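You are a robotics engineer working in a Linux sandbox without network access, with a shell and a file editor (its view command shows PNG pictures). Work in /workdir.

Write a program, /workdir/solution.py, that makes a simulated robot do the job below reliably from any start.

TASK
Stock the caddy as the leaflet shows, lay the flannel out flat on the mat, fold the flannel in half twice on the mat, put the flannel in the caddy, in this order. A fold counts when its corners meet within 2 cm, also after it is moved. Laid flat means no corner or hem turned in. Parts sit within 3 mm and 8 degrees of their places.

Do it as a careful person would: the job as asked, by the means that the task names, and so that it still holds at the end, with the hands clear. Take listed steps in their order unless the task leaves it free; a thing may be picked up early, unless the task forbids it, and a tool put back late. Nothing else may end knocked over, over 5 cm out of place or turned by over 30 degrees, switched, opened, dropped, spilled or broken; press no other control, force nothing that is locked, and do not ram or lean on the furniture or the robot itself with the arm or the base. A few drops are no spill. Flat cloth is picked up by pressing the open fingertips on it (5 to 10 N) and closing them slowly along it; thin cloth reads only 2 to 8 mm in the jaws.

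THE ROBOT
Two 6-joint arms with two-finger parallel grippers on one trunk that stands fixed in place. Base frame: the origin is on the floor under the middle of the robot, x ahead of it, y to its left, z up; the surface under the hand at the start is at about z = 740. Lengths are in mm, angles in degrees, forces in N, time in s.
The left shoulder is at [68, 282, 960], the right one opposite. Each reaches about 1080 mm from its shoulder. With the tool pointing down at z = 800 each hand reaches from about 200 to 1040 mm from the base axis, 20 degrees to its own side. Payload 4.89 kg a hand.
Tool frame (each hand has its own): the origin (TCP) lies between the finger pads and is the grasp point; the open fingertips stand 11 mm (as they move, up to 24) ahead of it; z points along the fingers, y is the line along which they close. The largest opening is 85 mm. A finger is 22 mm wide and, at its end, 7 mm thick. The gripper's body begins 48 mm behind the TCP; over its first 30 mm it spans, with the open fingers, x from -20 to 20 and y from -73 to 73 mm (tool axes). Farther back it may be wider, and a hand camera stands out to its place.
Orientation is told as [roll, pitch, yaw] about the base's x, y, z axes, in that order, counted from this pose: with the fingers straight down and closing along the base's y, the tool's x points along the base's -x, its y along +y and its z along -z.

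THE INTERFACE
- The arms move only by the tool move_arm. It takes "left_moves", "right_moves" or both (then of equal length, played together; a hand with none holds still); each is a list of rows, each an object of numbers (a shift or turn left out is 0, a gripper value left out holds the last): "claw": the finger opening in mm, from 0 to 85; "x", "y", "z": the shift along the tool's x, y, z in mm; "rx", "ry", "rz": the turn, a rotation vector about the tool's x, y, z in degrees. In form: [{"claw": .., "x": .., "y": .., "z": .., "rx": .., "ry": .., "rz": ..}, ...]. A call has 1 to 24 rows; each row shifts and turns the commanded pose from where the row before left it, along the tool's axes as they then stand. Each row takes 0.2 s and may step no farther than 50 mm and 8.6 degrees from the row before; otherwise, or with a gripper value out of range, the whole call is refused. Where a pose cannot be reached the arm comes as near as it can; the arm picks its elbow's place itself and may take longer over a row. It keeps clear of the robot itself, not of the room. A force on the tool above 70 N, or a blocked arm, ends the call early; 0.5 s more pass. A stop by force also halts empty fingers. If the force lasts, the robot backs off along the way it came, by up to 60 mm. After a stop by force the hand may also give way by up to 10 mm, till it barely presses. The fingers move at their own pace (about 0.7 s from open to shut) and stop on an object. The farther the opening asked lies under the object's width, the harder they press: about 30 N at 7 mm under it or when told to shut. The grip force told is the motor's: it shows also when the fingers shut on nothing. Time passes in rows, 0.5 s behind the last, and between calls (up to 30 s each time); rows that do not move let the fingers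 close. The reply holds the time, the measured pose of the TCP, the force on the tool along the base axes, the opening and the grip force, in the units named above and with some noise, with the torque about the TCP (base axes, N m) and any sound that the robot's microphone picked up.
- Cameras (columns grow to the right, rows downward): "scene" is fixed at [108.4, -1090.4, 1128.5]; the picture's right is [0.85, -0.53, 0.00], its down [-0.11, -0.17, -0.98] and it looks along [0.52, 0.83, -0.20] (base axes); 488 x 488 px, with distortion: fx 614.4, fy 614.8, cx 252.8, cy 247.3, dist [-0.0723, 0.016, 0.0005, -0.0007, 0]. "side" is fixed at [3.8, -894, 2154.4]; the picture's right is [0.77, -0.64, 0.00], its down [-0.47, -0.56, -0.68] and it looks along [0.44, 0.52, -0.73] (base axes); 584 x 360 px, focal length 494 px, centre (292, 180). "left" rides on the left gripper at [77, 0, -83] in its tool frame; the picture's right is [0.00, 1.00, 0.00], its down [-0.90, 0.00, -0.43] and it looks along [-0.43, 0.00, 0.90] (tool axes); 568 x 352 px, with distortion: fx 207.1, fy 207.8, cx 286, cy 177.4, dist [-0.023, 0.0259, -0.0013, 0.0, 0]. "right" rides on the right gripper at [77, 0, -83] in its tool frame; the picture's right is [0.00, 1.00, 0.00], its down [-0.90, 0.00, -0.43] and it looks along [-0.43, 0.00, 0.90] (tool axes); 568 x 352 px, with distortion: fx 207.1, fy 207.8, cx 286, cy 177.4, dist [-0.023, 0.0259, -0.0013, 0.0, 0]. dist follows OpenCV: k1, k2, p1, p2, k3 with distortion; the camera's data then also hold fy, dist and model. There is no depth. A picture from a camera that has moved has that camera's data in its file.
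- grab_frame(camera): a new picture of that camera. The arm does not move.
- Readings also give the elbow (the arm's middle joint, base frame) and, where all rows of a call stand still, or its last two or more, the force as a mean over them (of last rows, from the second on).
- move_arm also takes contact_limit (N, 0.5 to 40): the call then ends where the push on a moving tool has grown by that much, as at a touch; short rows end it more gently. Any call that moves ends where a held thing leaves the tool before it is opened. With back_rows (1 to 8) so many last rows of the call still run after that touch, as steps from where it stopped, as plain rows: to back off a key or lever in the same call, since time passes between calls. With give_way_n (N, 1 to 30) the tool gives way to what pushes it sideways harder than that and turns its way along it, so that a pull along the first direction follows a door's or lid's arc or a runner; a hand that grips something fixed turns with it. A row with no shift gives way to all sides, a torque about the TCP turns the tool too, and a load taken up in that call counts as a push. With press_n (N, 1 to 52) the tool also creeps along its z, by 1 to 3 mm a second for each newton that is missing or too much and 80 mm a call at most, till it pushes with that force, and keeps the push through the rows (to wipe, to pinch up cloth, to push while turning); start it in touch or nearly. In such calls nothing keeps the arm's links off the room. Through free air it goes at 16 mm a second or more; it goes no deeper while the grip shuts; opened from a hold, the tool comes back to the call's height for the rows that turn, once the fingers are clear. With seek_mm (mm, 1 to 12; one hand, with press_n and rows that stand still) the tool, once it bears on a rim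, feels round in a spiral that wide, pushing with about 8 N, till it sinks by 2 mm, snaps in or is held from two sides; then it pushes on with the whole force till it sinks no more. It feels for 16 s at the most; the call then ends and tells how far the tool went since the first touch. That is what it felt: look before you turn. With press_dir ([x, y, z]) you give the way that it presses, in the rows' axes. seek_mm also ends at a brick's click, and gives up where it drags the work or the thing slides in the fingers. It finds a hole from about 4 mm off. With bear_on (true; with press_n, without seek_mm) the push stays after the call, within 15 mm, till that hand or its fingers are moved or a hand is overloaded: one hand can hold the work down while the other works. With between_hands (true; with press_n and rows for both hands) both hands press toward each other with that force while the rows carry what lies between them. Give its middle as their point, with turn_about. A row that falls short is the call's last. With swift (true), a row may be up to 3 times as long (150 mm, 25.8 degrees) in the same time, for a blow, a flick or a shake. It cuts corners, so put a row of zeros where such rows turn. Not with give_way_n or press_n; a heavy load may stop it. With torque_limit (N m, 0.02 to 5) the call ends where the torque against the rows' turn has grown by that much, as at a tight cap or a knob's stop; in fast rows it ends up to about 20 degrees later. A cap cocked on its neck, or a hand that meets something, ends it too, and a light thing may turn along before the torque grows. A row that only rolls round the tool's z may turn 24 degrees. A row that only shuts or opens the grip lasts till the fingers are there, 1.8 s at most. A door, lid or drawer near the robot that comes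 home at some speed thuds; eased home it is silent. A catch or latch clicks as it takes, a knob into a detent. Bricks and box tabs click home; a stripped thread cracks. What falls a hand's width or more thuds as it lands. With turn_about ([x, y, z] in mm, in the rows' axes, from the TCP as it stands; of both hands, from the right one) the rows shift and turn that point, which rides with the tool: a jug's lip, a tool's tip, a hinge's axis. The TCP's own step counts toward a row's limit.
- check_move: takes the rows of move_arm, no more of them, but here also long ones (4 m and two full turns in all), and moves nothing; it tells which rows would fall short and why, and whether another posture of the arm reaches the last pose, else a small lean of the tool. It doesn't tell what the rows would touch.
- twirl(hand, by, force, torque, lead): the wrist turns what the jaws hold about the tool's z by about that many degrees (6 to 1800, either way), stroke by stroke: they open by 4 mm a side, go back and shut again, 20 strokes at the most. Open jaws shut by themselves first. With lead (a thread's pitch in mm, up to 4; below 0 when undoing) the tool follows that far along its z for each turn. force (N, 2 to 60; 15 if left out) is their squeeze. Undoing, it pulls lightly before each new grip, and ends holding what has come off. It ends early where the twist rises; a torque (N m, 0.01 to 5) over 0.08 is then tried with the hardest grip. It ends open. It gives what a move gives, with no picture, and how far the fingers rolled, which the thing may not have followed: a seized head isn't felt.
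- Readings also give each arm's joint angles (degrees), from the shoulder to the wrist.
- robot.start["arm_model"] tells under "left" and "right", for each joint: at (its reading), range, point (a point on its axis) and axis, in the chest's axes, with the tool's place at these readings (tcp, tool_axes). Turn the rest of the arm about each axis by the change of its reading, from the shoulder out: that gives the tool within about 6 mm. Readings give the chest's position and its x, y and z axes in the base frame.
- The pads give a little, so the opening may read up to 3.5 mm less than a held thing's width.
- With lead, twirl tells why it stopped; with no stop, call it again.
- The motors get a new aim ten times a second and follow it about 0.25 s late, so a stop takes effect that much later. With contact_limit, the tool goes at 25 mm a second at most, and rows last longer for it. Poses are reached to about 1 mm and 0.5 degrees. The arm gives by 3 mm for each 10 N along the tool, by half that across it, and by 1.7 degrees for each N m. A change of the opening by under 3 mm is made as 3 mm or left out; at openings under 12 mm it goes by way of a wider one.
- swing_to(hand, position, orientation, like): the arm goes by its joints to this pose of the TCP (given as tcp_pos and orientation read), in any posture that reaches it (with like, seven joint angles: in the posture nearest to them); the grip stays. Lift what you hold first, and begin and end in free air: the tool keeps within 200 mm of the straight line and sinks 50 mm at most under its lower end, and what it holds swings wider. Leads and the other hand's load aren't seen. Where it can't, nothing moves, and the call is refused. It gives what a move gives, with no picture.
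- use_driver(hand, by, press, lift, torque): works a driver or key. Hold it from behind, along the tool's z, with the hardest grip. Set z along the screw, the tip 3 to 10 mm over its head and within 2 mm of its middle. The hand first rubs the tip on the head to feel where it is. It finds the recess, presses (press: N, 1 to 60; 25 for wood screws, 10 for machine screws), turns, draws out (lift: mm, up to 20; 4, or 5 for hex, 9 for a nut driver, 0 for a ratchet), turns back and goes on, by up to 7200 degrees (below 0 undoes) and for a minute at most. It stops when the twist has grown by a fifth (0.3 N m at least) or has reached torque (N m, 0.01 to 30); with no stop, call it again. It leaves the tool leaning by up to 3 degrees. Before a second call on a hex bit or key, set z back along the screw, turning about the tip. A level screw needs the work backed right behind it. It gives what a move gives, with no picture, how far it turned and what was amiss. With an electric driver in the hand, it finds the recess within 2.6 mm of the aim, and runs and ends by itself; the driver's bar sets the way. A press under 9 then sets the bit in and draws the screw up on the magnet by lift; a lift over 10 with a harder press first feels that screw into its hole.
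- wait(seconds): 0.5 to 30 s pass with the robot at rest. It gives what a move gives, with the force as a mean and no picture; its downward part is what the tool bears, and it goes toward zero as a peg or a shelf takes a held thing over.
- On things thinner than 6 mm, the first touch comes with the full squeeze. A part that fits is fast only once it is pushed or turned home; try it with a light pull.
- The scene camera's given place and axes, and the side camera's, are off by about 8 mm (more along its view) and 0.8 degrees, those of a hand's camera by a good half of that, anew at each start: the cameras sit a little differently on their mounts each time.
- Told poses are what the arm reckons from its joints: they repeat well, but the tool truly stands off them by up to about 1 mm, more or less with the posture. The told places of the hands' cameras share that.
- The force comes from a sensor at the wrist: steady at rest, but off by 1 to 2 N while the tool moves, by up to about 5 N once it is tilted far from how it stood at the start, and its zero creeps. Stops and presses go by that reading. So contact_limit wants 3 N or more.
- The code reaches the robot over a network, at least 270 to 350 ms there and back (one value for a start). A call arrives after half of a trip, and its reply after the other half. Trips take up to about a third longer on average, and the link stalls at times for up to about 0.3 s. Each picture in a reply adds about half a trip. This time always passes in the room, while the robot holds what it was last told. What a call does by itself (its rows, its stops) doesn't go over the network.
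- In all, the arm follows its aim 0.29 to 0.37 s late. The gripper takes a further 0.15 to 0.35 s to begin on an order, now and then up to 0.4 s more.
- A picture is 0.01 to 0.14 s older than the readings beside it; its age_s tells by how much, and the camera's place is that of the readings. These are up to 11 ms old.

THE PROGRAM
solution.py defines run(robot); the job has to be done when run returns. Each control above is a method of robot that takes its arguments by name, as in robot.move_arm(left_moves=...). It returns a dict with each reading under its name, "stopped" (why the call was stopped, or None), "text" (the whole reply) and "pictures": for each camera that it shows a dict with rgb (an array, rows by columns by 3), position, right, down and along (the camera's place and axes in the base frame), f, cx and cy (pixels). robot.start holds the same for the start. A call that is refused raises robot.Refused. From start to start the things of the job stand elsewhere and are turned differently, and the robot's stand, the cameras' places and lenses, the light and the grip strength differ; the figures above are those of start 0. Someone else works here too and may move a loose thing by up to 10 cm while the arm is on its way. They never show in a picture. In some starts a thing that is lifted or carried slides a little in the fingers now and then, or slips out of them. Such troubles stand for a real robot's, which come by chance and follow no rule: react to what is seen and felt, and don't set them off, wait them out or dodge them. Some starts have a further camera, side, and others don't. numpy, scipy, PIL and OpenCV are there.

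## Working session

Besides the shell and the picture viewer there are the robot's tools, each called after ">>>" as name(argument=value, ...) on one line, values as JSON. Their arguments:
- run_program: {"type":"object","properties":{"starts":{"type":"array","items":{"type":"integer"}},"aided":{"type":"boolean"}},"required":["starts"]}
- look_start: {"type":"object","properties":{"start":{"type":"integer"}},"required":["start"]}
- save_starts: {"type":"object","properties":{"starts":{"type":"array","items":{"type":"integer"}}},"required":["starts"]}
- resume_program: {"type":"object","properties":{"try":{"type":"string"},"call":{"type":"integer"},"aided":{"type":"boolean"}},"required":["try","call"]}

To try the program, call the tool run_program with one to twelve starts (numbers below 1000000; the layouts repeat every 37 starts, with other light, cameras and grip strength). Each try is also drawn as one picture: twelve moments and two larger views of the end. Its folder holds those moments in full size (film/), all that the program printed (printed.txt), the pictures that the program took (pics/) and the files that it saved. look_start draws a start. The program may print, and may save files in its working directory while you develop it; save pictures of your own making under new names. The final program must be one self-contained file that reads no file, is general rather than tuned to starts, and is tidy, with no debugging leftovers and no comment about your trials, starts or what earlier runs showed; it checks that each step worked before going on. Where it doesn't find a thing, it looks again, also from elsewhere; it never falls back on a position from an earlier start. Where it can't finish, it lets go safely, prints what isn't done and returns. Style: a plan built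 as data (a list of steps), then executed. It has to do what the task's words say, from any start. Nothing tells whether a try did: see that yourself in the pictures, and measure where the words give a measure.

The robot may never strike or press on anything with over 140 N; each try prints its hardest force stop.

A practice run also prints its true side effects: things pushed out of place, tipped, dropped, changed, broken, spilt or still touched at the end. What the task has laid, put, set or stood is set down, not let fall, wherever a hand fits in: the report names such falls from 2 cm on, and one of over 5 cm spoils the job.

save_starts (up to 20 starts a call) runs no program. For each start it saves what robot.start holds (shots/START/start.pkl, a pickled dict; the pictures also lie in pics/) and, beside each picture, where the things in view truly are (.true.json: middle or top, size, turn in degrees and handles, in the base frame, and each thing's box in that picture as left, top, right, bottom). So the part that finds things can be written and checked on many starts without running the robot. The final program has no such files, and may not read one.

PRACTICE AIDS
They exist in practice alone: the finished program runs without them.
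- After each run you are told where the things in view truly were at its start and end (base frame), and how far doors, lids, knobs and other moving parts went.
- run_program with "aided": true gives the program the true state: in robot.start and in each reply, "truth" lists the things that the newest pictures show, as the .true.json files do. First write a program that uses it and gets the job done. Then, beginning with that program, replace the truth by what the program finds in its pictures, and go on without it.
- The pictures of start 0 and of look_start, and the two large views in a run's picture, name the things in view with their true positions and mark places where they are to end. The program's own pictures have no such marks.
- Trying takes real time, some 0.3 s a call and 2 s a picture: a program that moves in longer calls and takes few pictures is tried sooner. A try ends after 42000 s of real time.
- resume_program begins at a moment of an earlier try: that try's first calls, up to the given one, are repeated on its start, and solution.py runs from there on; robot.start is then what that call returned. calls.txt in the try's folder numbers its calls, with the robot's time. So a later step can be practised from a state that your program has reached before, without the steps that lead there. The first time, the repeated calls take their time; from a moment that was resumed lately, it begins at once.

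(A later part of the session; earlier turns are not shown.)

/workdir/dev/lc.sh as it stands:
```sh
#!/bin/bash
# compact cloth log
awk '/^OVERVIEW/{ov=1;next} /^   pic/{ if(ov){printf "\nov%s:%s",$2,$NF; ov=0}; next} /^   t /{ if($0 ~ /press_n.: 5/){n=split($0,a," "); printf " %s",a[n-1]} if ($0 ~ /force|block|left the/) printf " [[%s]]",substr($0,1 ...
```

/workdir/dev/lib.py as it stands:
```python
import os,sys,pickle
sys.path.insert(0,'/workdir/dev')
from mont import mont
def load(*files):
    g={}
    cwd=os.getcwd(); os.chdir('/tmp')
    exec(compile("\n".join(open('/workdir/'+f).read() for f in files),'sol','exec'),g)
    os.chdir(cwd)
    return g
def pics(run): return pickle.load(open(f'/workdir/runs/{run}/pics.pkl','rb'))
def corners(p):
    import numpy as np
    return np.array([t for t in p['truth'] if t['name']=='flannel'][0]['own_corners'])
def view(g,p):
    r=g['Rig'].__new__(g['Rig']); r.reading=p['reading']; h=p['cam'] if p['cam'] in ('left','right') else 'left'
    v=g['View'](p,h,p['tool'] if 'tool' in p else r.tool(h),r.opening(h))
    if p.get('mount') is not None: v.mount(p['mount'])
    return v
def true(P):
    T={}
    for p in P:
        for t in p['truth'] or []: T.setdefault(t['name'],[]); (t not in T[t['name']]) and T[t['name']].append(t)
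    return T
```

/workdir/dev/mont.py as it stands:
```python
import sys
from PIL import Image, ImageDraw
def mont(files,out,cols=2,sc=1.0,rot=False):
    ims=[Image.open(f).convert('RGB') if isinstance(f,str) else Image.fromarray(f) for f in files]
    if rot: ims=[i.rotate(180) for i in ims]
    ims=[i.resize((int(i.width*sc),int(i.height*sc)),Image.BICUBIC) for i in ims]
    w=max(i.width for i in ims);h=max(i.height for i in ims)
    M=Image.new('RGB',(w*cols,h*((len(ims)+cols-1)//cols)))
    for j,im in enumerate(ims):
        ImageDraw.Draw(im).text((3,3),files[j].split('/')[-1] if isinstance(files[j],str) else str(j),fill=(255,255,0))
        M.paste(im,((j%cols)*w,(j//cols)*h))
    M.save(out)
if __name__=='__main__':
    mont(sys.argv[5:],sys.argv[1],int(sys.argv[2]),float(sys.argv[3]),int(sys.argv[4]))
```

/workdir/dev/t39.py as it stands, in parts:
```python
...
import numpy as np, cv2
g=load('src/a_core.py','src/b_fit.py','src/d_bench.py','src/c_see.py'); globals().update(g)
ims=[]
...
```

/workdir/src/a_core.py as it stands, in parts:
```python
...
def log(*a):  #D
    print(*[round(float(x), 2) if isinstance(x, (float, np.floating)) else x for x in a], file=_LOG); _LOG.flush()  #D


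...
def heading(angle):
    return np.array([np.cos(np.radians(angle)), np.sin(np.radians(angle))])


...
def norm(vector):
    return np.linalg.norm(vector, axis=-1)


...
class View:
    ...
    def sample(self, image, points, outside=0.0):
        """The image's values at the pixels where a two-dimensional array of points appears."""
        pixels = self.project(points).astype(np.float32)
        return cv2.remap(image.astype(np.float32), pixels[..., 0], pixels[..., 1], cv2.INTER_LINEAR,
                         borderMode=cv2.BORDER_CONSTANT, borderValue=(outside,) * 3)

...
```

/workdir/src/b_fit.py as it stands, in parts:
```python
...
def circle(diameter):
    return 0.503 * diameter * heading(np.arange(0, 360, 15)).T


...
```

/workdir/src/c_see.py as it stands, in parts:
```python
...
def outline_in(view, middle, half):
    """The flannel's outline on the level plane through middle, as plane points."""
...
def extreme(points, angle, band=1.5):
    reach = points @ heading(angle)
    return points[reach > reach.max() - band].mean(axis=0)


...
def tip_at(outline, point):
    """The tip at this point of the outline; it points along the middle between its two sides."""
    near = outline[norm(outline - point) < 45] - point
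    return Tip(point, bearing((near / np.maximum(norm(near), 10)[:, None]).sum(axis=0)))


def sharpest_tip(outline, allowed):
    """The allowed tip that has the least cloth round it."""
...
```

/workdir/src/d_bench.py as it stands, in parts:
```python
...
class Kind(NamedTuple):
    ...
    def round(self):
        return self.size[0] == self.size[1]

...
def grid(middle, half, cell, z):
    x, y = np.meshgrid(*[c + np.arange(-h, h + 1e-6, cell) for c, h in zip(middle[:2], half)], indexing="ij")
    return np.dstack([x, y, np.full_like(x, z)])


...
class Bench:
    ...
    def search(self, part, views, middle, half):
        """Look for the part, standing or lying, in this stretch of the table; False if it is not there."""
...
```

View /workdir/v/a.png

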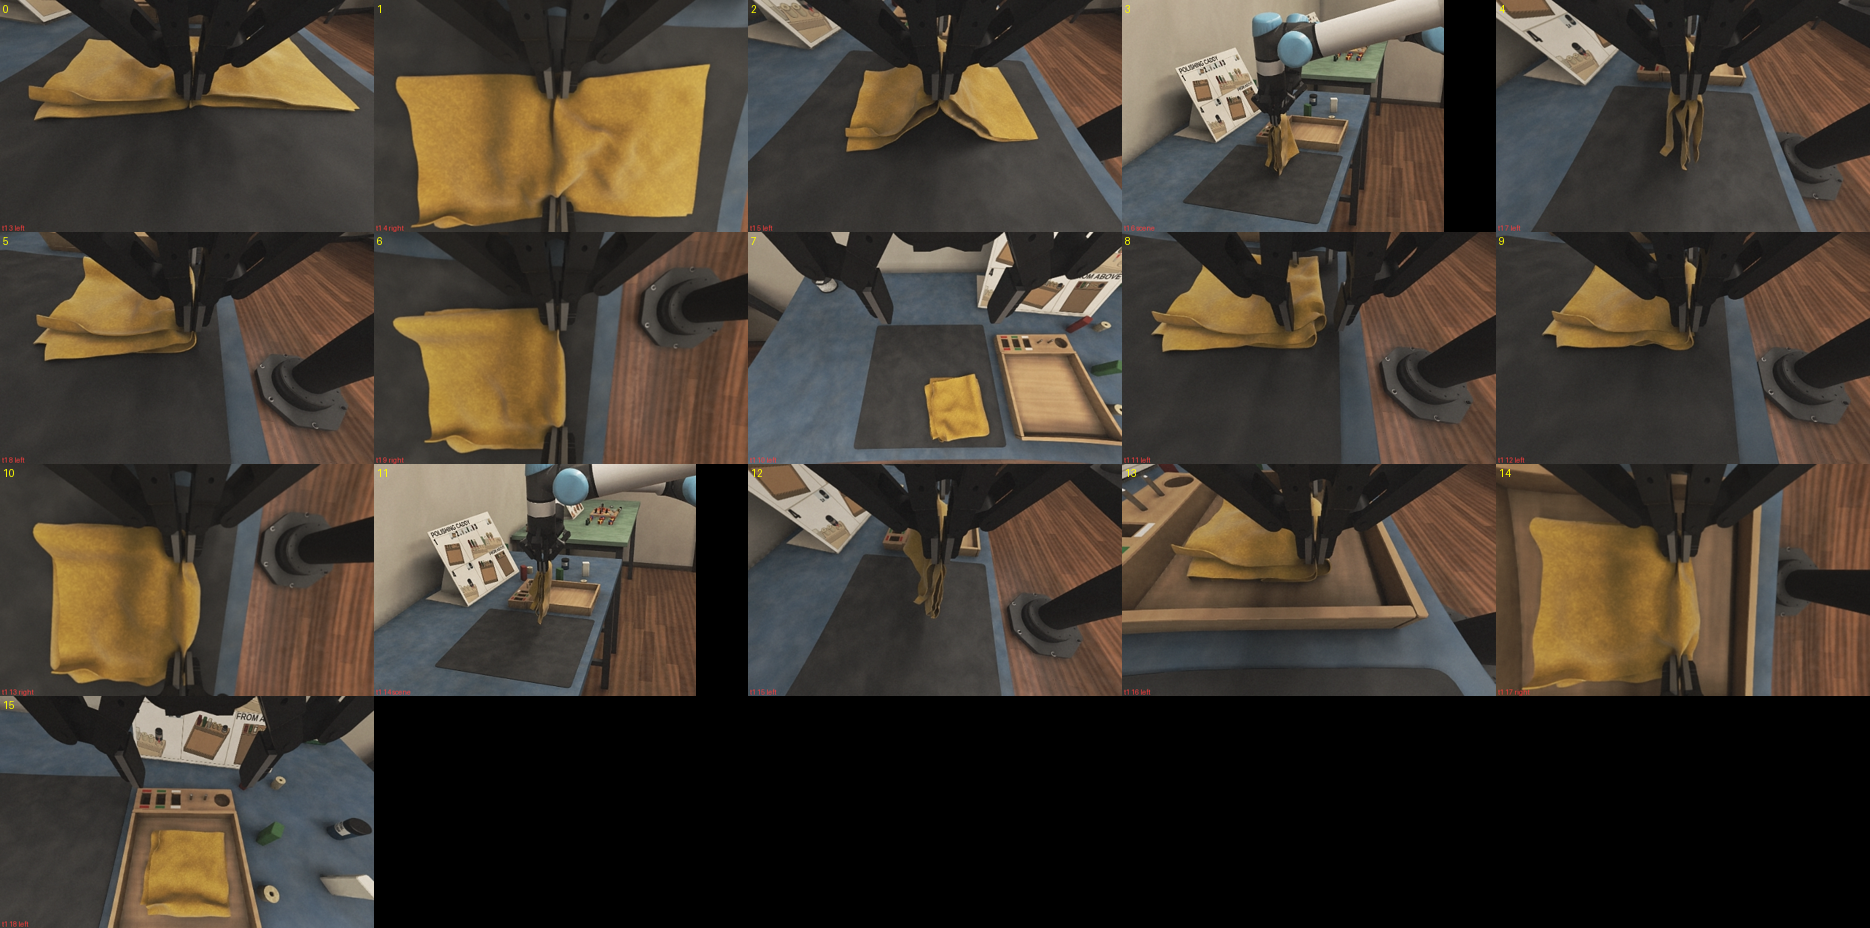

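```bash
cd /workdir; for s in 0 1 3 5 6 8 9 13 14 15 18 24; do echo -n "S$s"; dev/lc.sh 021_start$s 150; done | cut -c1-150; cd dev; python ovs.py 8 230 0.5 $(for s in 0 1 3 5 6 8 9 13 14 15 18 24; do echo -n "021_start$s:-4~ "; done); cat exp8.py | cut -c1-200 | grep -v STARTS | head -50
```

```text
S0
ov14:0.18 Pl o4.0 tail0 tail299 Pl o6.1 tail0 tail238 Pl o4.3 tail0 tail281 Pl o4.7 tail0 tail302 MISHAP spread:1504 < open_up:1459
ov55:0.32 Pl o4.0 tail0 tail401 Pl o4.3 tail0 tail374 Pr o4.0 st380 lay0
ov79:0.56 Pl o1.1 span249 [[ t 406.7 w 47 n 21 stopped in row 21 (left hand): the held thing left the tool; the commanded pose is now the measure]] SH
ov82:0.21 MISHAP run:1603 < spread:1497

S1
ov14:0.18 Pl o4.7 tail0 tail302 Pl o2.5 tail0 tail419 Pr o2.5 st427 lay0
ov38:0.42
ov39:0.39 Pl o0.0 LOST MISHAP spread:1504 < open_up:1479 < take:1308 < carry:1274
ov42:0.25 Pl o2.5 tail0 tail392 Pr o3.1 st419 lay0
ov56:0.45
ov57:0.45 Pl o5.9 span245 st242 st241 lay0
ov68:0.79 MISHAP run:1603 < spread:1497

S3
ov14:0.18 Pl o2.8 tail0 tail331 Pr o2.8 st367 lay0
ov25:0.47 Pl o2.0 span264 st282 st282 lay0
ov34:0.76 Pr o2.8 Pl o1.6 st280 st278 lay0
ov45:0.86 Pr o3.6 Pl o2.4 st250 st257 lay0
ov56:0.82 Pr o2.8 Pl o2.0 st231 st231 lay0
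ov67:0.76 MISHAP run:1603 < spread:1497

S5
ov14:0.16 Pl o5.5 tail0 tail288 Pl o8.1 tail0 tail343 Pr o2.2 st364 lay0
ov32:0.43 Pl o2.2 span247 st265 st264 lay0
ov41:0.66 Pr o5.2 Pl o3.7 st288 st295 lay0
ov52:0.7 Pr o1.9 Pl o2.2 st259 st256 lay0
ov63:0.91 MISHAP run:1603 < spread:1497

S6
ov14:0.18 Pl o6.0 tail0 tail300 Pl o3.9 tail0 tail260 Pl o6.0 tail0 tail366 Pr o2.8 st393 lay0
ov39:0.45 Pl o3.2 span249 st253 st251 lay0
ov47:0.45 Pl o2.8 tail0 tail404 Pl o7.1 tail0 tail328 Pr o3.2 st334 lay0
ov65:0.5 Pl o2.3 span225 st236 st234 lay0
ov73:0.77 MISHAP run:1603 < spread:1497

S8
ov14:0.18 Pl o2.8 tail0 tail323 Pl o2.8 tail0 tail273 Pl o5.3 tail0 tail312 Pl o3.2 tail0 tail383 Pr o2.1 st411 lay0
ov58:0.45 Pl o5.3 span268 st272 st270 lay0
ov69:0.46 MISHAP run:1603 < spread:1497

S9
ov14:0.16 Pl o2.9 tail0 tail330 Pr o3.1 st366 lay0
ov28:0.28
ov29:0.27 SHORT fell short MISHAP spread:1504 < open_up:1479 < take:1298 < go:1267
ov30:0.19 Pl o2.9 tail0 tail413 Pr o1.9 st429 lay0
ov44:0.46
ov45:0.46 Pl o3.1 span273 st277 [[ t 303.9 w 14 n 3 stopped in row 3 (left hand): the held thing left the tool; the commanded pose is now the measured
ov55:0.24 MISHAP run:1603 < spread:1497

S13
ov14:0.17 Pl o6.4 tail0 tail327 Pr o2.3 st344 lay0
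ov28:0.56 Pl o4.8 span260 st264 st264 lay0
ov40:0.71 Pr o3.2 Pl o2.1 st305 st305 lay0
ov54:0.76 Pr o3.9 Pl o3.9 st255 st255 lay0
ov68:0.78 MISHAP run:1603 < spread:1497

S14
ov14:0.19 Pl o6.7 tail0 tail327 Pr o9.6 st340 lay0
ov25:0.41 Pl o1.5 span265 st297 st302 lay0
ov33:0.69 Pr o2.2 Pl o4.4 st256 st255 lay0
ov44:0.93 Pr o4.4 Pl o30.7 LOST MISHAP spread:1508 < draw_over_edge:1413 < follow:1360 < carry:1274
ov49:0.28 MISHAP run:1603 < spread:1497

S15
ov14:0.17 Pl o4.4 tail0 tail359 Pr o4.0 st373 lay0
ov28:0.43 Pl o2.0 span271 st268 st266 lay0
ov40:0.51 Pl o2.4 tail0 tail398 Pl o4.8 tail0 tail317 Pl o2.0 tail0 tail342 Pr o2.4 st347 lay0
ov74:0.43 Pl o7.6 span263 st267 st266 lay0
ov86:0.79 MISHAP run:1603 < spread:1497

S18
ov14:0.18 Pl o3.6 tail0 tail308 Pl o1.5 tail0 tail424 Pr o2.0 st425 lay0
ov32:0.49
ov33:0.49 Pl o8.4 span262 st259 st259 lay0
ov42:0.47 Pl o4.1 tail0 tail402 Pr o8.0 st423 lay0
ov53:0.47
ov54:0.47 Pl o5.2 span260 st264 st261 lay0
ov63:0.88 MISHAP run:1603 < spread:1497

S24
ov14:0.18 Pl o3.2 tail0 tail268 Pl o5.1 tail0 tail422 Pl o3.5 tail0 tail336 Pr o9.9 st365 lay0
ov48:0.5 Pl o2.9 span220 st231 st229 lay0
ov59:0.79 MISHAP run:1603 < spread:1497



LIMIT = 300
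VARIANTS = {0: ("ap", 1, 0), 1: ("pa", 1, 2.0), 3: ("a", 0, 0), 5: ("p", 1, 0), 6: ("t", 1, 0), 8: ("ap", 1, 0), 9: ("ap", 0, 4.0), 13: ("pa", 0, 0), 14: ("a", 1, 0), 15: ("pa", 0, 0), 18: ("a", 1, 1.
V = {}
STATE1 = {'mounts': {'left': [7.336094342105079, 2.5115261275753444, -0.7903383360728284, 0.4540182739110957, -0.3130675695806135, 0.4723462426814908], 'right': [-0.3511395895851785, 0.377580968290476


def where():
    import traceback
    log("MISHAP", " < ".join(f"{f.name}:{f.lineno}" for f in traceback.extract_tb(__import__("sys").exc_info()[2])))


def run(robot):
    resumed = robot.start.get("t", 99) > 1
    if resumed:
        robot.start.update(robot.wait(seconds=0.5))
    rig, bench = Rig(robot), Bench()
    stocker, folder = Stocker(rig, bench), Folder(rig, bench)
    bench.search = lambda *a: None
    try:
        if resumed:
            rig.mounts = {k: np.array(v) for k, v in STATE1["mounts"].items()}
            rig.eyes = {k: np.array(v) for k, v in STATE1["eyes"].items()}
            bench.mat, bench.caddy = np.array(STATE1["mat"]), np.array(STATE1["caddy"])
            log("calibration 1", [0] * 12 + STATE1["mat"])
            rig.grip({"left": [40], "right": [40]})
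            rig.move({"left": [shifted(rig.aim["left"], (-20, 20, 60))], "right": [shifted(rig.aim["right"], (-20, -20, 80))]})
            outline = folder.overview()
            folder.is_flat(outline)
        else:
            here = np.r_[robot.start["left_tcp_pos"], robot.start["right_tcp_pos"]]
            log("VARIANT", V)
            stocker.survey()
            log("STATE", dict(mounts={k: v.tolist() for k, v in rig.mounts.items()}, mat=list(map(float, bench.mat)), caddy=list(map(float, bench.caddy)), eyes={k: v.tolist() for k, v in rig.eyes.item
            outline = folder.spread()
        if rig.reading["t"] < LIMIT:
            outline = folder.fold(RIGHT_HEM, outline, 13.0, 0.0)
            outline = folder.fold(NEAR_HEM, outline, 18.0, 14.0)
            folder.stow(outline)
    except (Mishap, Failed, robot.Refused):
        where()
        log(__import__("sys").exc_info()[1])
        rig.look("scene")
    finally:
        pickle.dump(_PICS, open("pics.pkl", "wb"))
```

View /workdir/v/a.png

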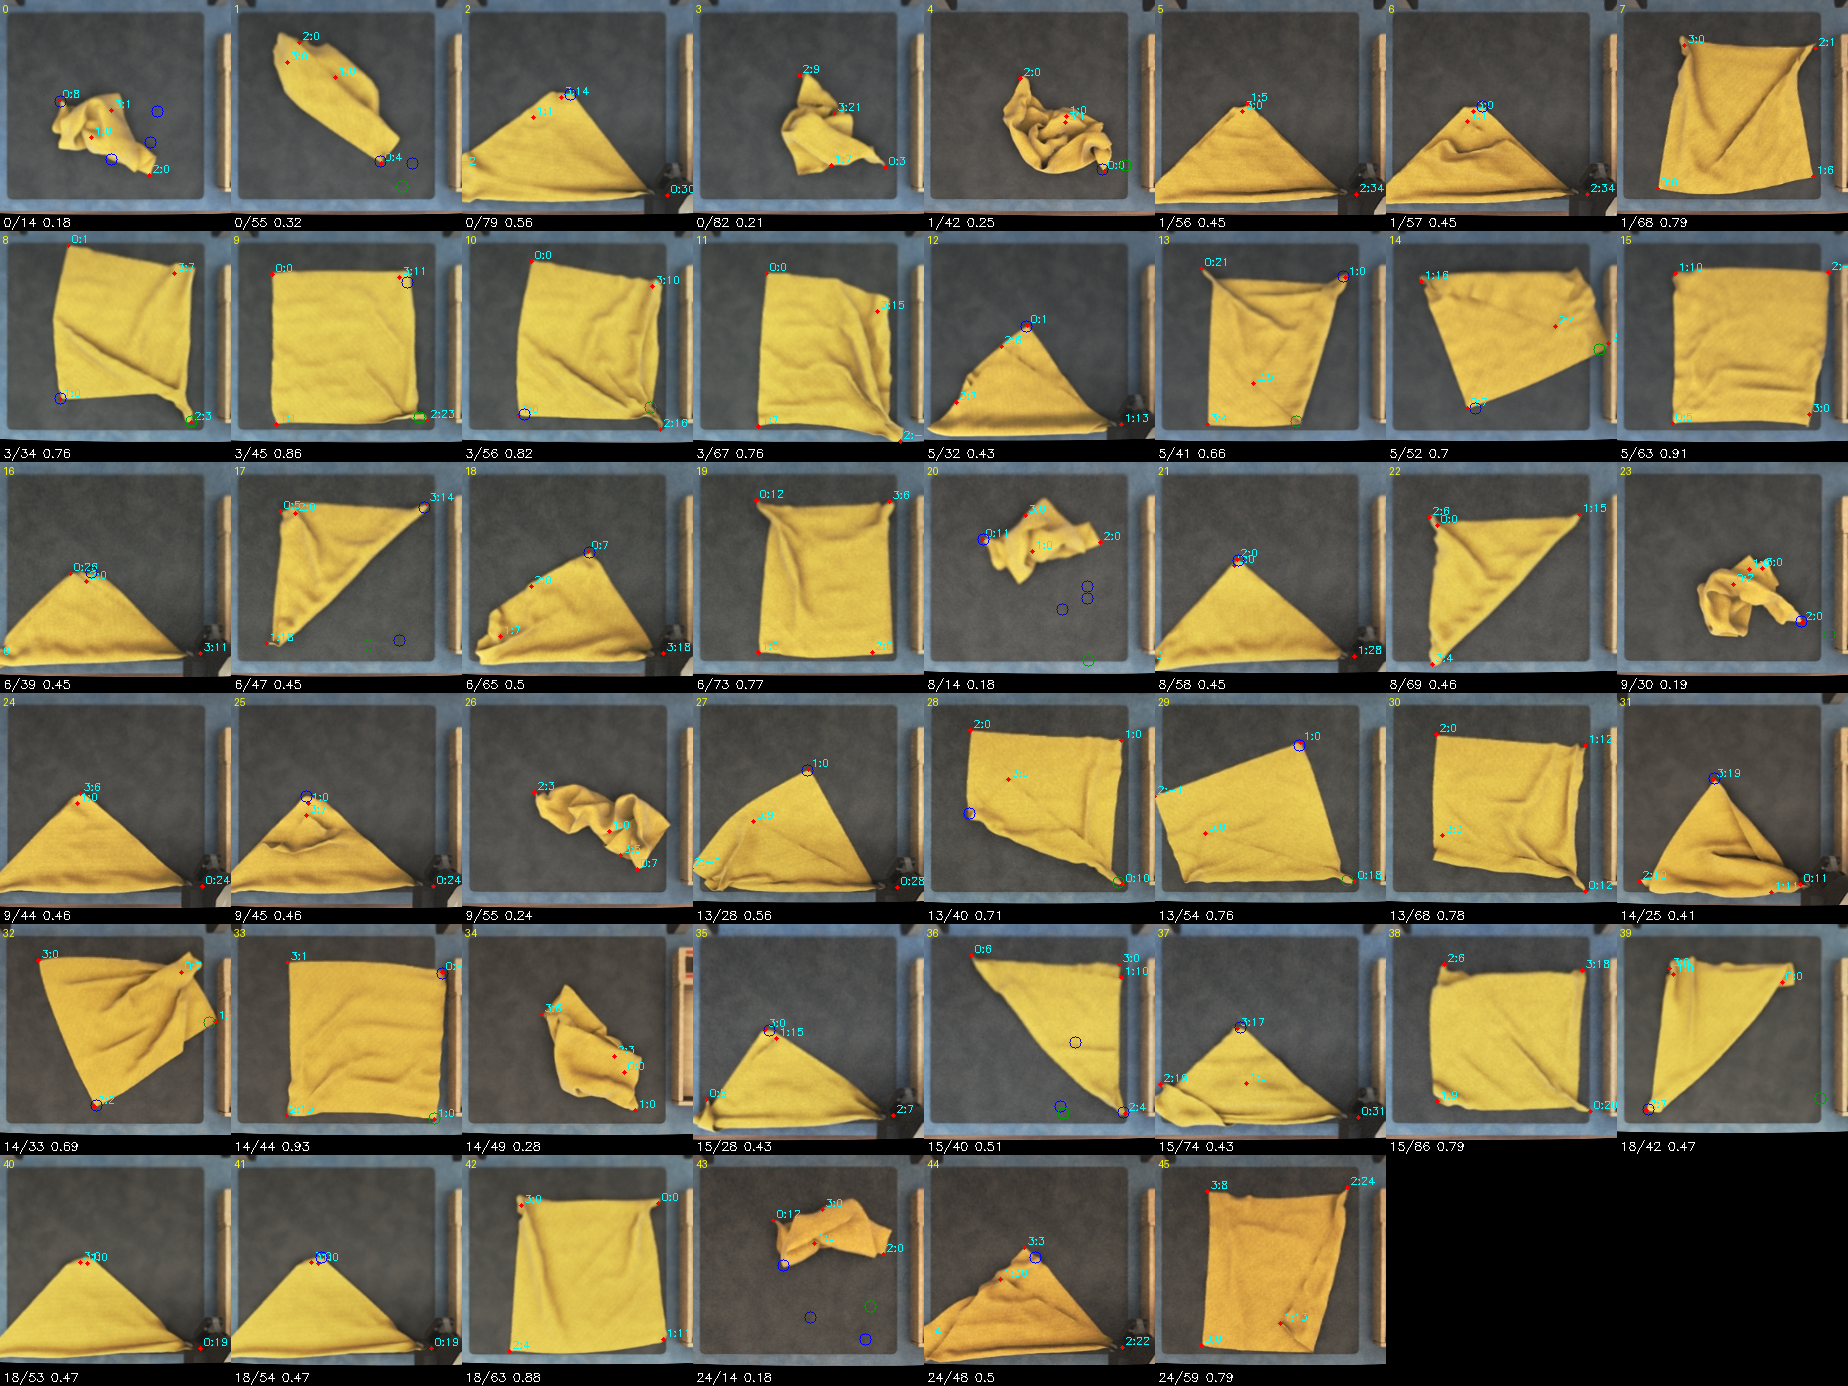

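```bash
cd /workdir; cat src/e_stock.py; cd dev; python - <<'E'
from lib import *
import numpy as np,re
for s in (0,1,3,5,6,8,9,13,14,15,18,24):
    best=0;dg=0
    for r in ('019','021'):
        for p in pics(f'{r}_start{s}'):
            fl=[t for t in p['truth'] or [] if t['name']=='flannel']
            if fl:
                c=np.array(fl[0]['own_corners']); d=np.linalg.norm(c-np.roll(c,1,0),axis=1); best=max(best,d.max()); dg=max(dg,np.linalg.norm(c[:2]-c[2:],axis=1).max())
    cal=[re.search(r'calibration \S+ (\[.*\])',open(f'../runs/{r}_start{s}/log.txt').read()).group(1)[:40] for r in('019','021')]
    print(s,round(best),round(dg),cal)
E
```

```text
# ---------------------------------------------------------------- planning grasps

JAW_PLAY, RELEASE_PLAY = 12.0, 4.0
TILTS = (0, 8, 16, 24, 32, 45, 58, 90)
REGRASP_SPOT = (-50.0, 0.0)


class Hold(NamedTuple):
    """How a hand holds a part: the tool's frame in the part's frame, and the width between the pads."""
    hand: str
    grip: np.ndarray
    width: float

    def pose(self, part_frame):
        return pose_of(part_frame @ self.grip)


class Goal(NamedTuple):
    """Where a part is to be set down: a spot of the caddy, the level of its foot, its stance and the rim it has to pass."""
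    spot: tuple
    level: float
    stance: int
    rim: float

    def place(self, bench):
        return bench.in_caddy(self.spot) + [0, 0, -90 * (self.stance > 0)]


@lru_cache
def hand_points(width, play):
    """Points on the outside of the gripper and its camera, in the tool's frame."""
    tip, inner = tip_ahead(width), (width + play) / 2
    profile = ((0, 7, 11), (6, 10, 7), (11, 13.5, 7), (20, 7, 11), (25, 13.5, 7), (38, 15, 14), (48, 22, 14))
    points = [(x, y, tip - back) for back, thick, half in profile for x in (-half, 0, half) for y in (inner, inner + thick)]
    points += [(x, y, z) for x in (-20, 0, 20) for y in np.linspace(0, 52 + inner / 2, 6) for z in (-48, -78)]
    points += [(x, y, -110) for x, y in 45 * heading(np.arange(0, 181, 30)).T]
    points += [(84 + x, y, -90 + z) for x, z in 26 * heading(np.arange(0, 360, 45)).T for y in (0, 20)]
    return np.vstack([points, np.array(points) * [1, -1, 1]])


def clearance(points, blocks):
    return min([points[:, 2].min() - TABLE] + [np.maximum(block.gap(points), points[:, 2] - block.top).min() for block in blocks])


def grips(kind):
    """The ways to grip a part, apart from its symmetry: merit, the tool's frame in the part's, width."""
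    for tilt, sign, side in itertools.product(TILTS, (1, -1), range(2 - kind.round)):
        for depth in ((19.0, 14.0, 9.0) if tilt < 90 else (kind.size[2] / 2,)) * (tilt > 0 or sign > 0):
            axes, width = turn_matrix("z", 90 * side) @ lean_matrix((sign * tilt, 0)) @ TOOL_DOWN, kind.size[1 - side]
            past_axis = 6.0 * (kind.round or tilt == 90) * at_height(axes[:2, 2], 0)
            tips = (kind.size[2] / 2 - depth) * UP + past_axis
            yield 0.6 * min(depth, 19), frame(tips - tip_ahead(width) * axes[:, 2], axes), width


def symmetries(kind):
    """The turns after which a part looks the same, but for the pot's label."""
    flips = (0,) if kind is POT else (0, 180)
    spins = np.arange(0, 360, 10 if kind.round else 180)
    return [frame(np.zeros(3), turn_matrix("z", spin) @ turn_matrix("x", flip)) for flip in flips for spin in spins]


def pose_merit(hand, tool, width, play, blocks):
    """How good it is to have the tool there; minus infinity if it cannot be."""
    if abs(tool[2, 1]) > 0.05 or tool[2, 2] > -0.5:
        return -np.inf
    q = pose_of(tool)
    postures = [Posture(hand, shifted(q, rise * UP)) for rise in (0, 100)]
    if abs(q[5]) > 135 or postures[0].wrist[0] > 950 or not all(posture.fine(12) for posture in postures):
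        return -np.inf
    room, tilt = clearance(np.vstack([carried(tool, hand_points(width, play)), postures[0].underside()]), blocks), norm(q[3:5])
    if room < -1.5:
        return -np.inf
    return 3 * min(room, 6) + 0.2 * min(room, 20) - 15 * (room < 0) - abs(q[5]) / 45 - 0.1 * tilt - (tilt / 18) ** 2


def plan_carry(bench, part, goal):
    """The best hold that suits both the part's place and the goal, and the part's frame at the goal in the caddy's frame."""
    blocks = bench.blocks(part) + [Block(bench.caddy, CADDY_SIZE, TRAY_FLOOR), Block(bench.mat, MAT_SIZE, MAT_TOP)]
    end, turns = part.kind.frame(goal.place(bench), goal.level, goal.stance), symmetries(part.kind)
    label_turned = (1 - np.eye(len(turns))) * 12 * (part.kind is POT and part.stance == 0)
    best = (-np.inf, None)
    for (bonus, grip, width), hand in itertools.product(grips(part.kind), HANDS[::-1]):
        puts = [bonus + pose_merit(hand, end @ turn @ grip, width, RELEASE_PLAY, blocks) for turn in turns]
        if max(puts) + 22 > best[0]:
            merits = np.add.outer([pose_merit(hand, part.frame @ turn @ grip, width, JAW_PLAY, blocks) for turn in turns], puts) - label_turned
            if merits.max() > best[0]:
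                pick, put = (turns[k] for k in np.unravel_index(merits.argmax(), merits.shape))
                best = (merits.max(), (Hold(hand, pick @ grip, width), np.linalg.inv(level_frame(bench.caddy)) @ end @ put @ pick.T))
    return best[1]


def plan_route(bench, part):
    """The next goal of a part, with its plan: the seat, or else the tray, from where a new hold brings it further."""
    goals = [Goal(part.seat, part.kind.seat_level, 0, PIN_TOP if part.kind is DRUM else RACK_TOP),
             Goal(REGRASP_SPOT, TRAY_FLOOR, 0, TRAY_FLOOR)]
    if part.stance:
        goals.append(Goal(REGRASP_SPOT, TRAY_FLOOR, part.stance, TRAY_FLOOR))
    for goal in goals:
        plan = plan_carry(bench, part, goal)
        if plan:
            return goal, *plan
    raise Failed(f"no hold brings the {part.kind.name} to its seat")


def cruise_height(bench, part, hold, start, end):
    """The least height of the TCP at which hand and part pass clear of everything between the two poses."""
    points = np.vstack([hand_points(hold.width, 0.0), carried(np.linalg.inv(hold.grip), part.kind.shape()[:, :3])])
    way = [start + share * (end - start) for share in np.linspace(0, 1, 25)]
    swept, blocks = np.vstack([at_height(q, 0) + points @ tool_axes(q).T for q in way]), bench.blocks(part)
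    tops = np.max([np.where(block.gap(swept) < 12, block.top, TRAY_FLOOR) for block in blocks], axis=0)
    return max((tops - swept[:, 2]).max() + 12, end[2])


# ---------------------------------------------------------------- stocking

PARKED = {"left": pose((640, 480, 1000)), "right": pose((640, -420, 1000))}
SURVEY_MIDDLES = {"left": (730.0, 250.0), "right": (730.0, -170.0)}
SURVEY_STATIONS = (((0, 0, 1000), 0, (0, 0)), ((20, -90, 960), 55, (0, 18)), ((110, -30, 940), 100, (8, 0)), ((-70, 0, 930), 0, (32, 0)),
                   ((20, 90, 960), -55, (0, -18)), ((110, 30, 940), -100, (8, 0)), ((60, 0, 960), 0, (-15, 0)))
PART_RANGE = ((830.0, -150.0), (290.0, 480.0))
SAFE_FOOT = TABLE + 85
PECKS = ((0, 0), (2.4, 0), (-2.4, 0), (0, 2), (0, -2), (0, 0), (4.8, 0), (-4.8, 0))
RING = np.vstack([1.1 * heading(np.arange(0, 361, 45)).T, (0, 0)])


class Stocker:
    """Finds the things on the table and puts the parts into the caddy."""

    def __init__(self, rig, bench):
        self.rig, self.bench = rig, bench

    def tour(self, offset=(0.0, 0.0)):
        """Pictures of the table from all round."""
        views = []
        self.rig.move({hand: [at_least(self.rig.aim[hand], 930)] for hand in HANDS}, claw=dict.fromkeys(HANDS, 85))
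        for point, yaw, lean in SURVEY_STATIONS:
            self.rig.move({hand: [pose(at_height(np.add(SURVEY_MIDDLES[hand], offset), 0) + point, yaw, lean)] for hand in HANDS})
            views += [self.rig.look(hand) for hand in HANDS]
        return views

    def survey(self):
        """Calibrate the cameras, and find mat, caddy and parts."""
        rig, bench = self.rig, self.bench
        for offset in ((0, 0), (-40, 70), (-40, -70)):
            views = self.tour(offset)
            fingers = [FingerView([view for view in views if view.hand == hand]) for hand in HANDS]
            places = [footprint(views, size) for size in (MAT_SIZE, CADDY_SIZE)]
            found = all(place is not None for place in places) and calibrate(views, fingers, *places)
            if found:
                rig.mounts, bench.mat, bench.caddy = found
                rig.eyes = {view.hand: view.told for view in fingers}
                for view in views:
                    view.mount(rig.mounts[view.hand])
                bench.learn_table(views)
                bench.read_rack(views)
                for part in bench.parts:
                    bench.search(part, views, *PART_RANGE)
                return
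        raise Failed("the mat and the caddy were not found")

    def make_room(self, hand):
        """Park the other hand."""
        other = HANDS[1 - HANDS.index(hand)]
        if norm(self.rig.aim[other] - PARKED[other]) > 10:
            self.rig.move({other: [at_least(self.rig.aim[other], 930), PARKED[other]]})

    def look_round(self, spot):
        """Three pictures of a spot of the table, from different sides."""
        hand, views = "right" if spot[1] < 60 else "left", []
        self.make_room(hand)
        for yaw in (-60.0, 0.0, 60.0):
            q = leant_to_reach(hand, at_height(spot[:2] - 50 * heading(yaw), 920), yaw)
            self.rig.move({hand: [at_least(self.rig.aim[hand], 900), q]}, claw={hand: 85})
            views.append(self.rig.look(hand))
        return views

    def find_caddy(self, views):
        """Bring the caddy's place up to date, also if it has been moved."""
        bench = self.bench
        if not bench.refit_caddy(views, bench.part_blocks(None)):
            views = self.tour()
            place = footprint(views, CADDY_SIZE)
            if place is None or not bench.refit_caddy(views, [], place):
                raise Failed("the caddy was not found")

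    def find_part(self, part):
        """Look for a part that is not where it was: first round that place, then all over the table."""
        last, part.place, part.seated = part.place, None, False
        if last is not None and self.bench.search(part, self.look_round(last), last, (170, 170)):
            return
        views = self.tour()
        self.find_caddy(views)
        if not self.bench.search(part, views, *PART_RANGE):
            raise Failed(f"the {part.kind.name} was not found")

    def holds(self, hold):
        return -4.5 < self.rig.opening(hold.hand) - hold.width < 2.5

    def release(self, hand, opening):
        self.rig.grip({hand: [opening]})
        self.rig.move({hand: [shifted(self.rig.aim[hand], 12 * UP), at_least(self.rig.aim[hand], 870)]})

    def pick(self, part, hold):
        """Take the part; returns the hold as the camera measures it."""
        rig, bench, hand, views = self.rig, self.bench, hold.hand, []
        self.make_room(hand)
        for rise, least in ((95, 880), (42, 838)):
            seen, over = part.place, at_least(shifted(hold.pose(part.frame), rise * UP), least)
            rig.move({hand: [over] if views else [at_least(rig.aim[hand], least), over]}, claw={hand: 85})
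            views.append(rig.look(hand))
            if not bench.refit(part, views) or norm(part.place[:2] - seen[:2]) > 8:
                raise Mishap
        q = hold.pose(part.frame)
        rig.grip({hand: [hold.width + JAW_PLAY]})
        rig.move({hand: [shifted(q, min(27.0, part.block.top - part.level) * UP)]})
        blocked = rig.move({hand: [q]}, contact_limit=5.0)
        if not blocked:
            rig.grip({hand: [0]})
        if blocked or not self.holds(hold):
            self.release(hand, hold.width + JAW_PLAY)
            raise Mishap
        miss = np.linalg.inv(part.frame @ hold.grip) @ rig.tool(hand)
        rig.look(hand)  #D
        log("   miss", miss[:3, 3].round(2).tolist(), np.degrees(miss[0, 2]))  #D
        return hold._replace(grip=hold.grip @ frame(miss[:3, 3] * [1, 0, 1], turn_matrix("y", np.degrees(miss[0, 2]))))

    def carry(self, part, hold, path, **options):
        """Move the held part, and make sure that it is still there."""
        self.rig.move({hold.hand: path}, **options)
        if not self.holds(hold):
            part.place = self.rig.aim[hold.hand][:3].copy()
            self.release(hold.hand, hold.width + JAW_PLAY)
            raise Mishap

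    def put_back(self, part, hold):
        """Set the held part down where it came from."""
        home = hold.pose(part.frame)
        height = home[2] + SAFE_FOOT - part.level
        self.carry(part, hold, [at_least(self.rig.aim[hold.hand], height), at_least(home, height), shifted(home, 15 * UP)])
        self.carry(part, hold, [shifted(home, -3 * UP)], contact_limit=4.0)
        self.release(hold.hand, hold.width + JAW_PLAY)

    def put(self, part, hold, goal, end):
        """Carry the held part to the goal, where its frame in the caddy's is to be end, and set it down."""
        rig, bench, hand = self.rig, self.bench, hold.hand

        def aim(rise, ahead=0.0, aside=0.0):
            q = hold.pose(level_frame(bench.caddy) @ end)
            return shifted(q, at_height(ahead * heading(q[5]) + aside * heading(q[5] + 90), rise))

        def sees_caddy(near=None):
            view = rig.look(hand)
            blocks = bench.part_blocks(part) + [part.kind.block_round(view.tool @ np.linalg.inv(hold.grip))]
            return bench.refit_caddy([view], blocks, near=near)

        def short():
            return rig.pose(hand)[2] - aim(0)[2]

        entry = goal.rim - goal.level + 9
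        height = cruise_height(bench, part, hold, rig.aim[hand], aim(entry))
        self.carry(part, hold, [at_least(rig.aim[hand], height), at_least(aim(0), height)], step=40)
        if not sees_caddy():
            log("CADDY LOST")  #D
            self.put_back(part, hold)
            self.find_caddy(self.tour())
            raise Mishap
        self.carry(part, hold, [at_least(aim(0), height), aim(entry)], step=30)
        for count, offset in enumerate(PECKS):
            if count % 5 == 0:
                sees_caddy(goal.spot)
            over = aim(max(entry, short()), *offset)
            self.carry(part, hold, [over, aim(-3, *offset)], contact_limit=4.0)
            log("SHORT", short(), offset, rig.force(hand), rig.reading[hand + "_wrist_torque"])  #D
            if short() > 10:
                self.carry(part, hold, [aim(short(), *spot) for spot in RING + offset], press_n=5.0, press_dir=downward(over))
                log("SHORT ring", short())  #D
            if 2 < short() < 17:
                self.carry(part, hold, [aim(-3, *offset)], contact_limit=8.0)
                log("SHORT+", short())  #D
            if short() < 10:
                break
            self.carry(part, hold, [shifted(rig.aim[hand], 5 * UP)])
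        else:
            self.put_back(part, hold)
            raise Mishap
        rig.look(hand)  #D
        self.release(hand, hold.width + RELEASE_PLAY)
        part.place, part.level, part.stance, part.seated = goal.place(bench), goal.level, goal.stance, goal.spot == part.seat
        rig.grip({hand: [85]})
        if not self.rests(part, [rig.look(hand)]) and not self.rests(part, self.look_round(part.place)):
            log("NOT SEEN")  #D
            raise Mishap

    def rests(self, part, views):
        """Whether the pictures show the part where it was set down."""
        bench = self.bench
        bench.refit_caddy(views, bench.part_blocks(None))
        quality, place, _ = bench.match(part, views, part.place, part.stance)
        log("check", quality, (place - part.place)[:2])  #D
        return quality > 0.55 and norm((place - part.place)[:2]) < (3 if part.seated else 8)

    def stock(self, index):
        """Seat one part."""
        part = self.bench.parts[index]
        lost = part.place is None
        for attempt in range(8):
            if lost:
                self.find_part(part)
            goal, hold, end = plan_route(self.bench, part)
            log("STOCK", part.kind.name, part.place, part.stance, goal, hold.hand, hold.pose(part.frame), hold.pose(level_frame(self.bench.caddy) @ end))  #D
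            try:
                self.put(part, self.pick(part, hold), goal, end)
                lost = False
            except Mishap:
                print("mishap", part.kind.name, self.rig.reading["t"])  #D
                lost = True
            if part.seated:
                return
        raise Failed(f"the {part.kind.name} could not be seated")
0 310 459 ['[1.79, 0.2, -5.02, -0.1, 0.11, 0.14, -3.', '[1.82, 0.42, -4.96, -0.08, 0.11, 0.12, -']
1 311 444 ['[7.34, 2.51, -0.79, 0.45, -0.31, 0.47, -', '[7.49, 2.5, -0.83, 0.46, -0.32, 0.45, -0']
3 315 458 ['[4.36, 1.44, -2.73, -0.6, -0.05, 0.66, 1', '[4.33, 1.31, -2.67, -0.61, -0.04, 0.66, ']
5 311 466 ['[3.83, 0.92, 5.28, -0.32, -0.43, -0.07, ', '[3.61, 0.99, 5.36, -0.33, -0.4, -0.08, -']
6 305 425 ['[0.01, -4.42, 2.28, -0.04, -0.69, -0.17,', '[0.08, -4.44, 2.3, -0.05, -0.7, -0.18, 5']
8 307 451 ['[-6.03, -0.75, 8.87, 0.15, 0.04, 0.48, -', '[-6.14, -0.7, 8.82, 0.16, 0.05, 0.47, -3']
9 304 450 ['[-0.02, -2.61, 1.04, 0.08, -0.17, 0.02, ', '[0.09, -2.59, 1.17, 0.08, -0.19, 0.03, -']
13 315 436 ['[-0.42, 0.25, 10.37, 0.0, 0.11, 0.21, -1', '[-0.38, 0.08, 10.17, 0.01, 0.05, 0.27, -']
14 316 449 ['[-1.91, 4.25, 6.66, 0.46, -0.6, 0.21, -3', '[-1.85, 4.28, 6.67, 0.47, -0.6, 0.21, -3']
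15 308 438 ['[2.55, 3.18, -3.41, 0.65, 0.14, -0.23, -', '[2.37, 3.19, -3.36, 0.65, 0.16, -0.23, -']
18 314 446 ['[5.51, 2.36, 6.4, -0.16, -0.1, 0.2, 1.33', '[5.53, 2.34, 6.42, -0.16, -0.09, 0.17, 1']
24 309 446 ['[3.38, 3.43, 6.67, 0.09, -0.29, 0.43, 0.', '[3.42, 3.37, 6.61, 0.09, -0.29, 0.42, 0.']
```

```bash
cd /workdir/dev; python - <<'E'
from lib import *
import numpy as np,re,cv2
g=load('src/a_core.py','src/b_fit.py','src/d_bench.py','src/c_see.py'); globals().update(g)
ims=[]
for s in (0,1,3,5,6,8,9,13,14,15,18,24):
    P=pics(f'021_start{s}'); p=P[14]; v=view(g,p); c=corners(p)
    cal=eval(re.search(r'calibration \S+ (\[.*\])',open(f'../runs/021_start{s}/log.txt').read()).group(1))
    o=outline_in(v,np.array([*cal[12:14],745.]),300)
    print(s,[int(norm(c[:,:2]-extreme(o,a)).min()) for a in (-70,-85,-100,-115,-130,-145)],'sharp',int(norm(c[:,:2]-sharpest_tip(o,lambda p:True).point).min()))
    m=o.mean(0); pts=grid(m,(130,130),1/1.2,745.); im=np.ascontiguousarray(np.clip(v.sample(v.rgb,pts)[::-1,::-1]*1.2,0,255).astype(np.uint8))
    px=lambda q:(int(1.2*(130-(q[1]-m[1]))),int(1.2*(130-(q[0]-m[0]))))
    for q in c: cv2.circle(im,px(q),2,(255,0,0),-1); cv2.putText(im,str(int(q[2]-743)),px(q),0,0.4,(0,255,255))
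    t=tip_at(o,extreme(o,-105)); cv2.arrowedLine(im,px(t.point),px(t.point+30*heading(t.inward)),(0,0,255),1)
    ims.append(im)
mont(ims,'/workdir/v/a.png',6,1.0)
E
```

```text
0 [39, 36, 32, 14, 5, 3] sharp 1
1 [37, 35, 33, 4, 6, 7] sharp 5
3 [58, 54, 12, 5, 3, 3] sharp 2
5 [48, 48, 4, 2, 30, 32] sharp 1
6 [48, 10, 2, 1, 0, 2] sharp 0
8 [4, 1, 1, 2, 3, 6] sharp 2
9 [49, 7, 3, 1, 1, 5] sharp 5
13 [38, 34, 14, 3, 2, 1] sharp 1
14 [50, 49, 47, 19, 5, 3] sharp 7
15 [57, 9, 4, 1, 8, 16] sharp 2
18 [62, 61, 60, 44, 5, 3] sharp 1
24 [50, 48, 45, 7, 3, 1] sharp 8
```

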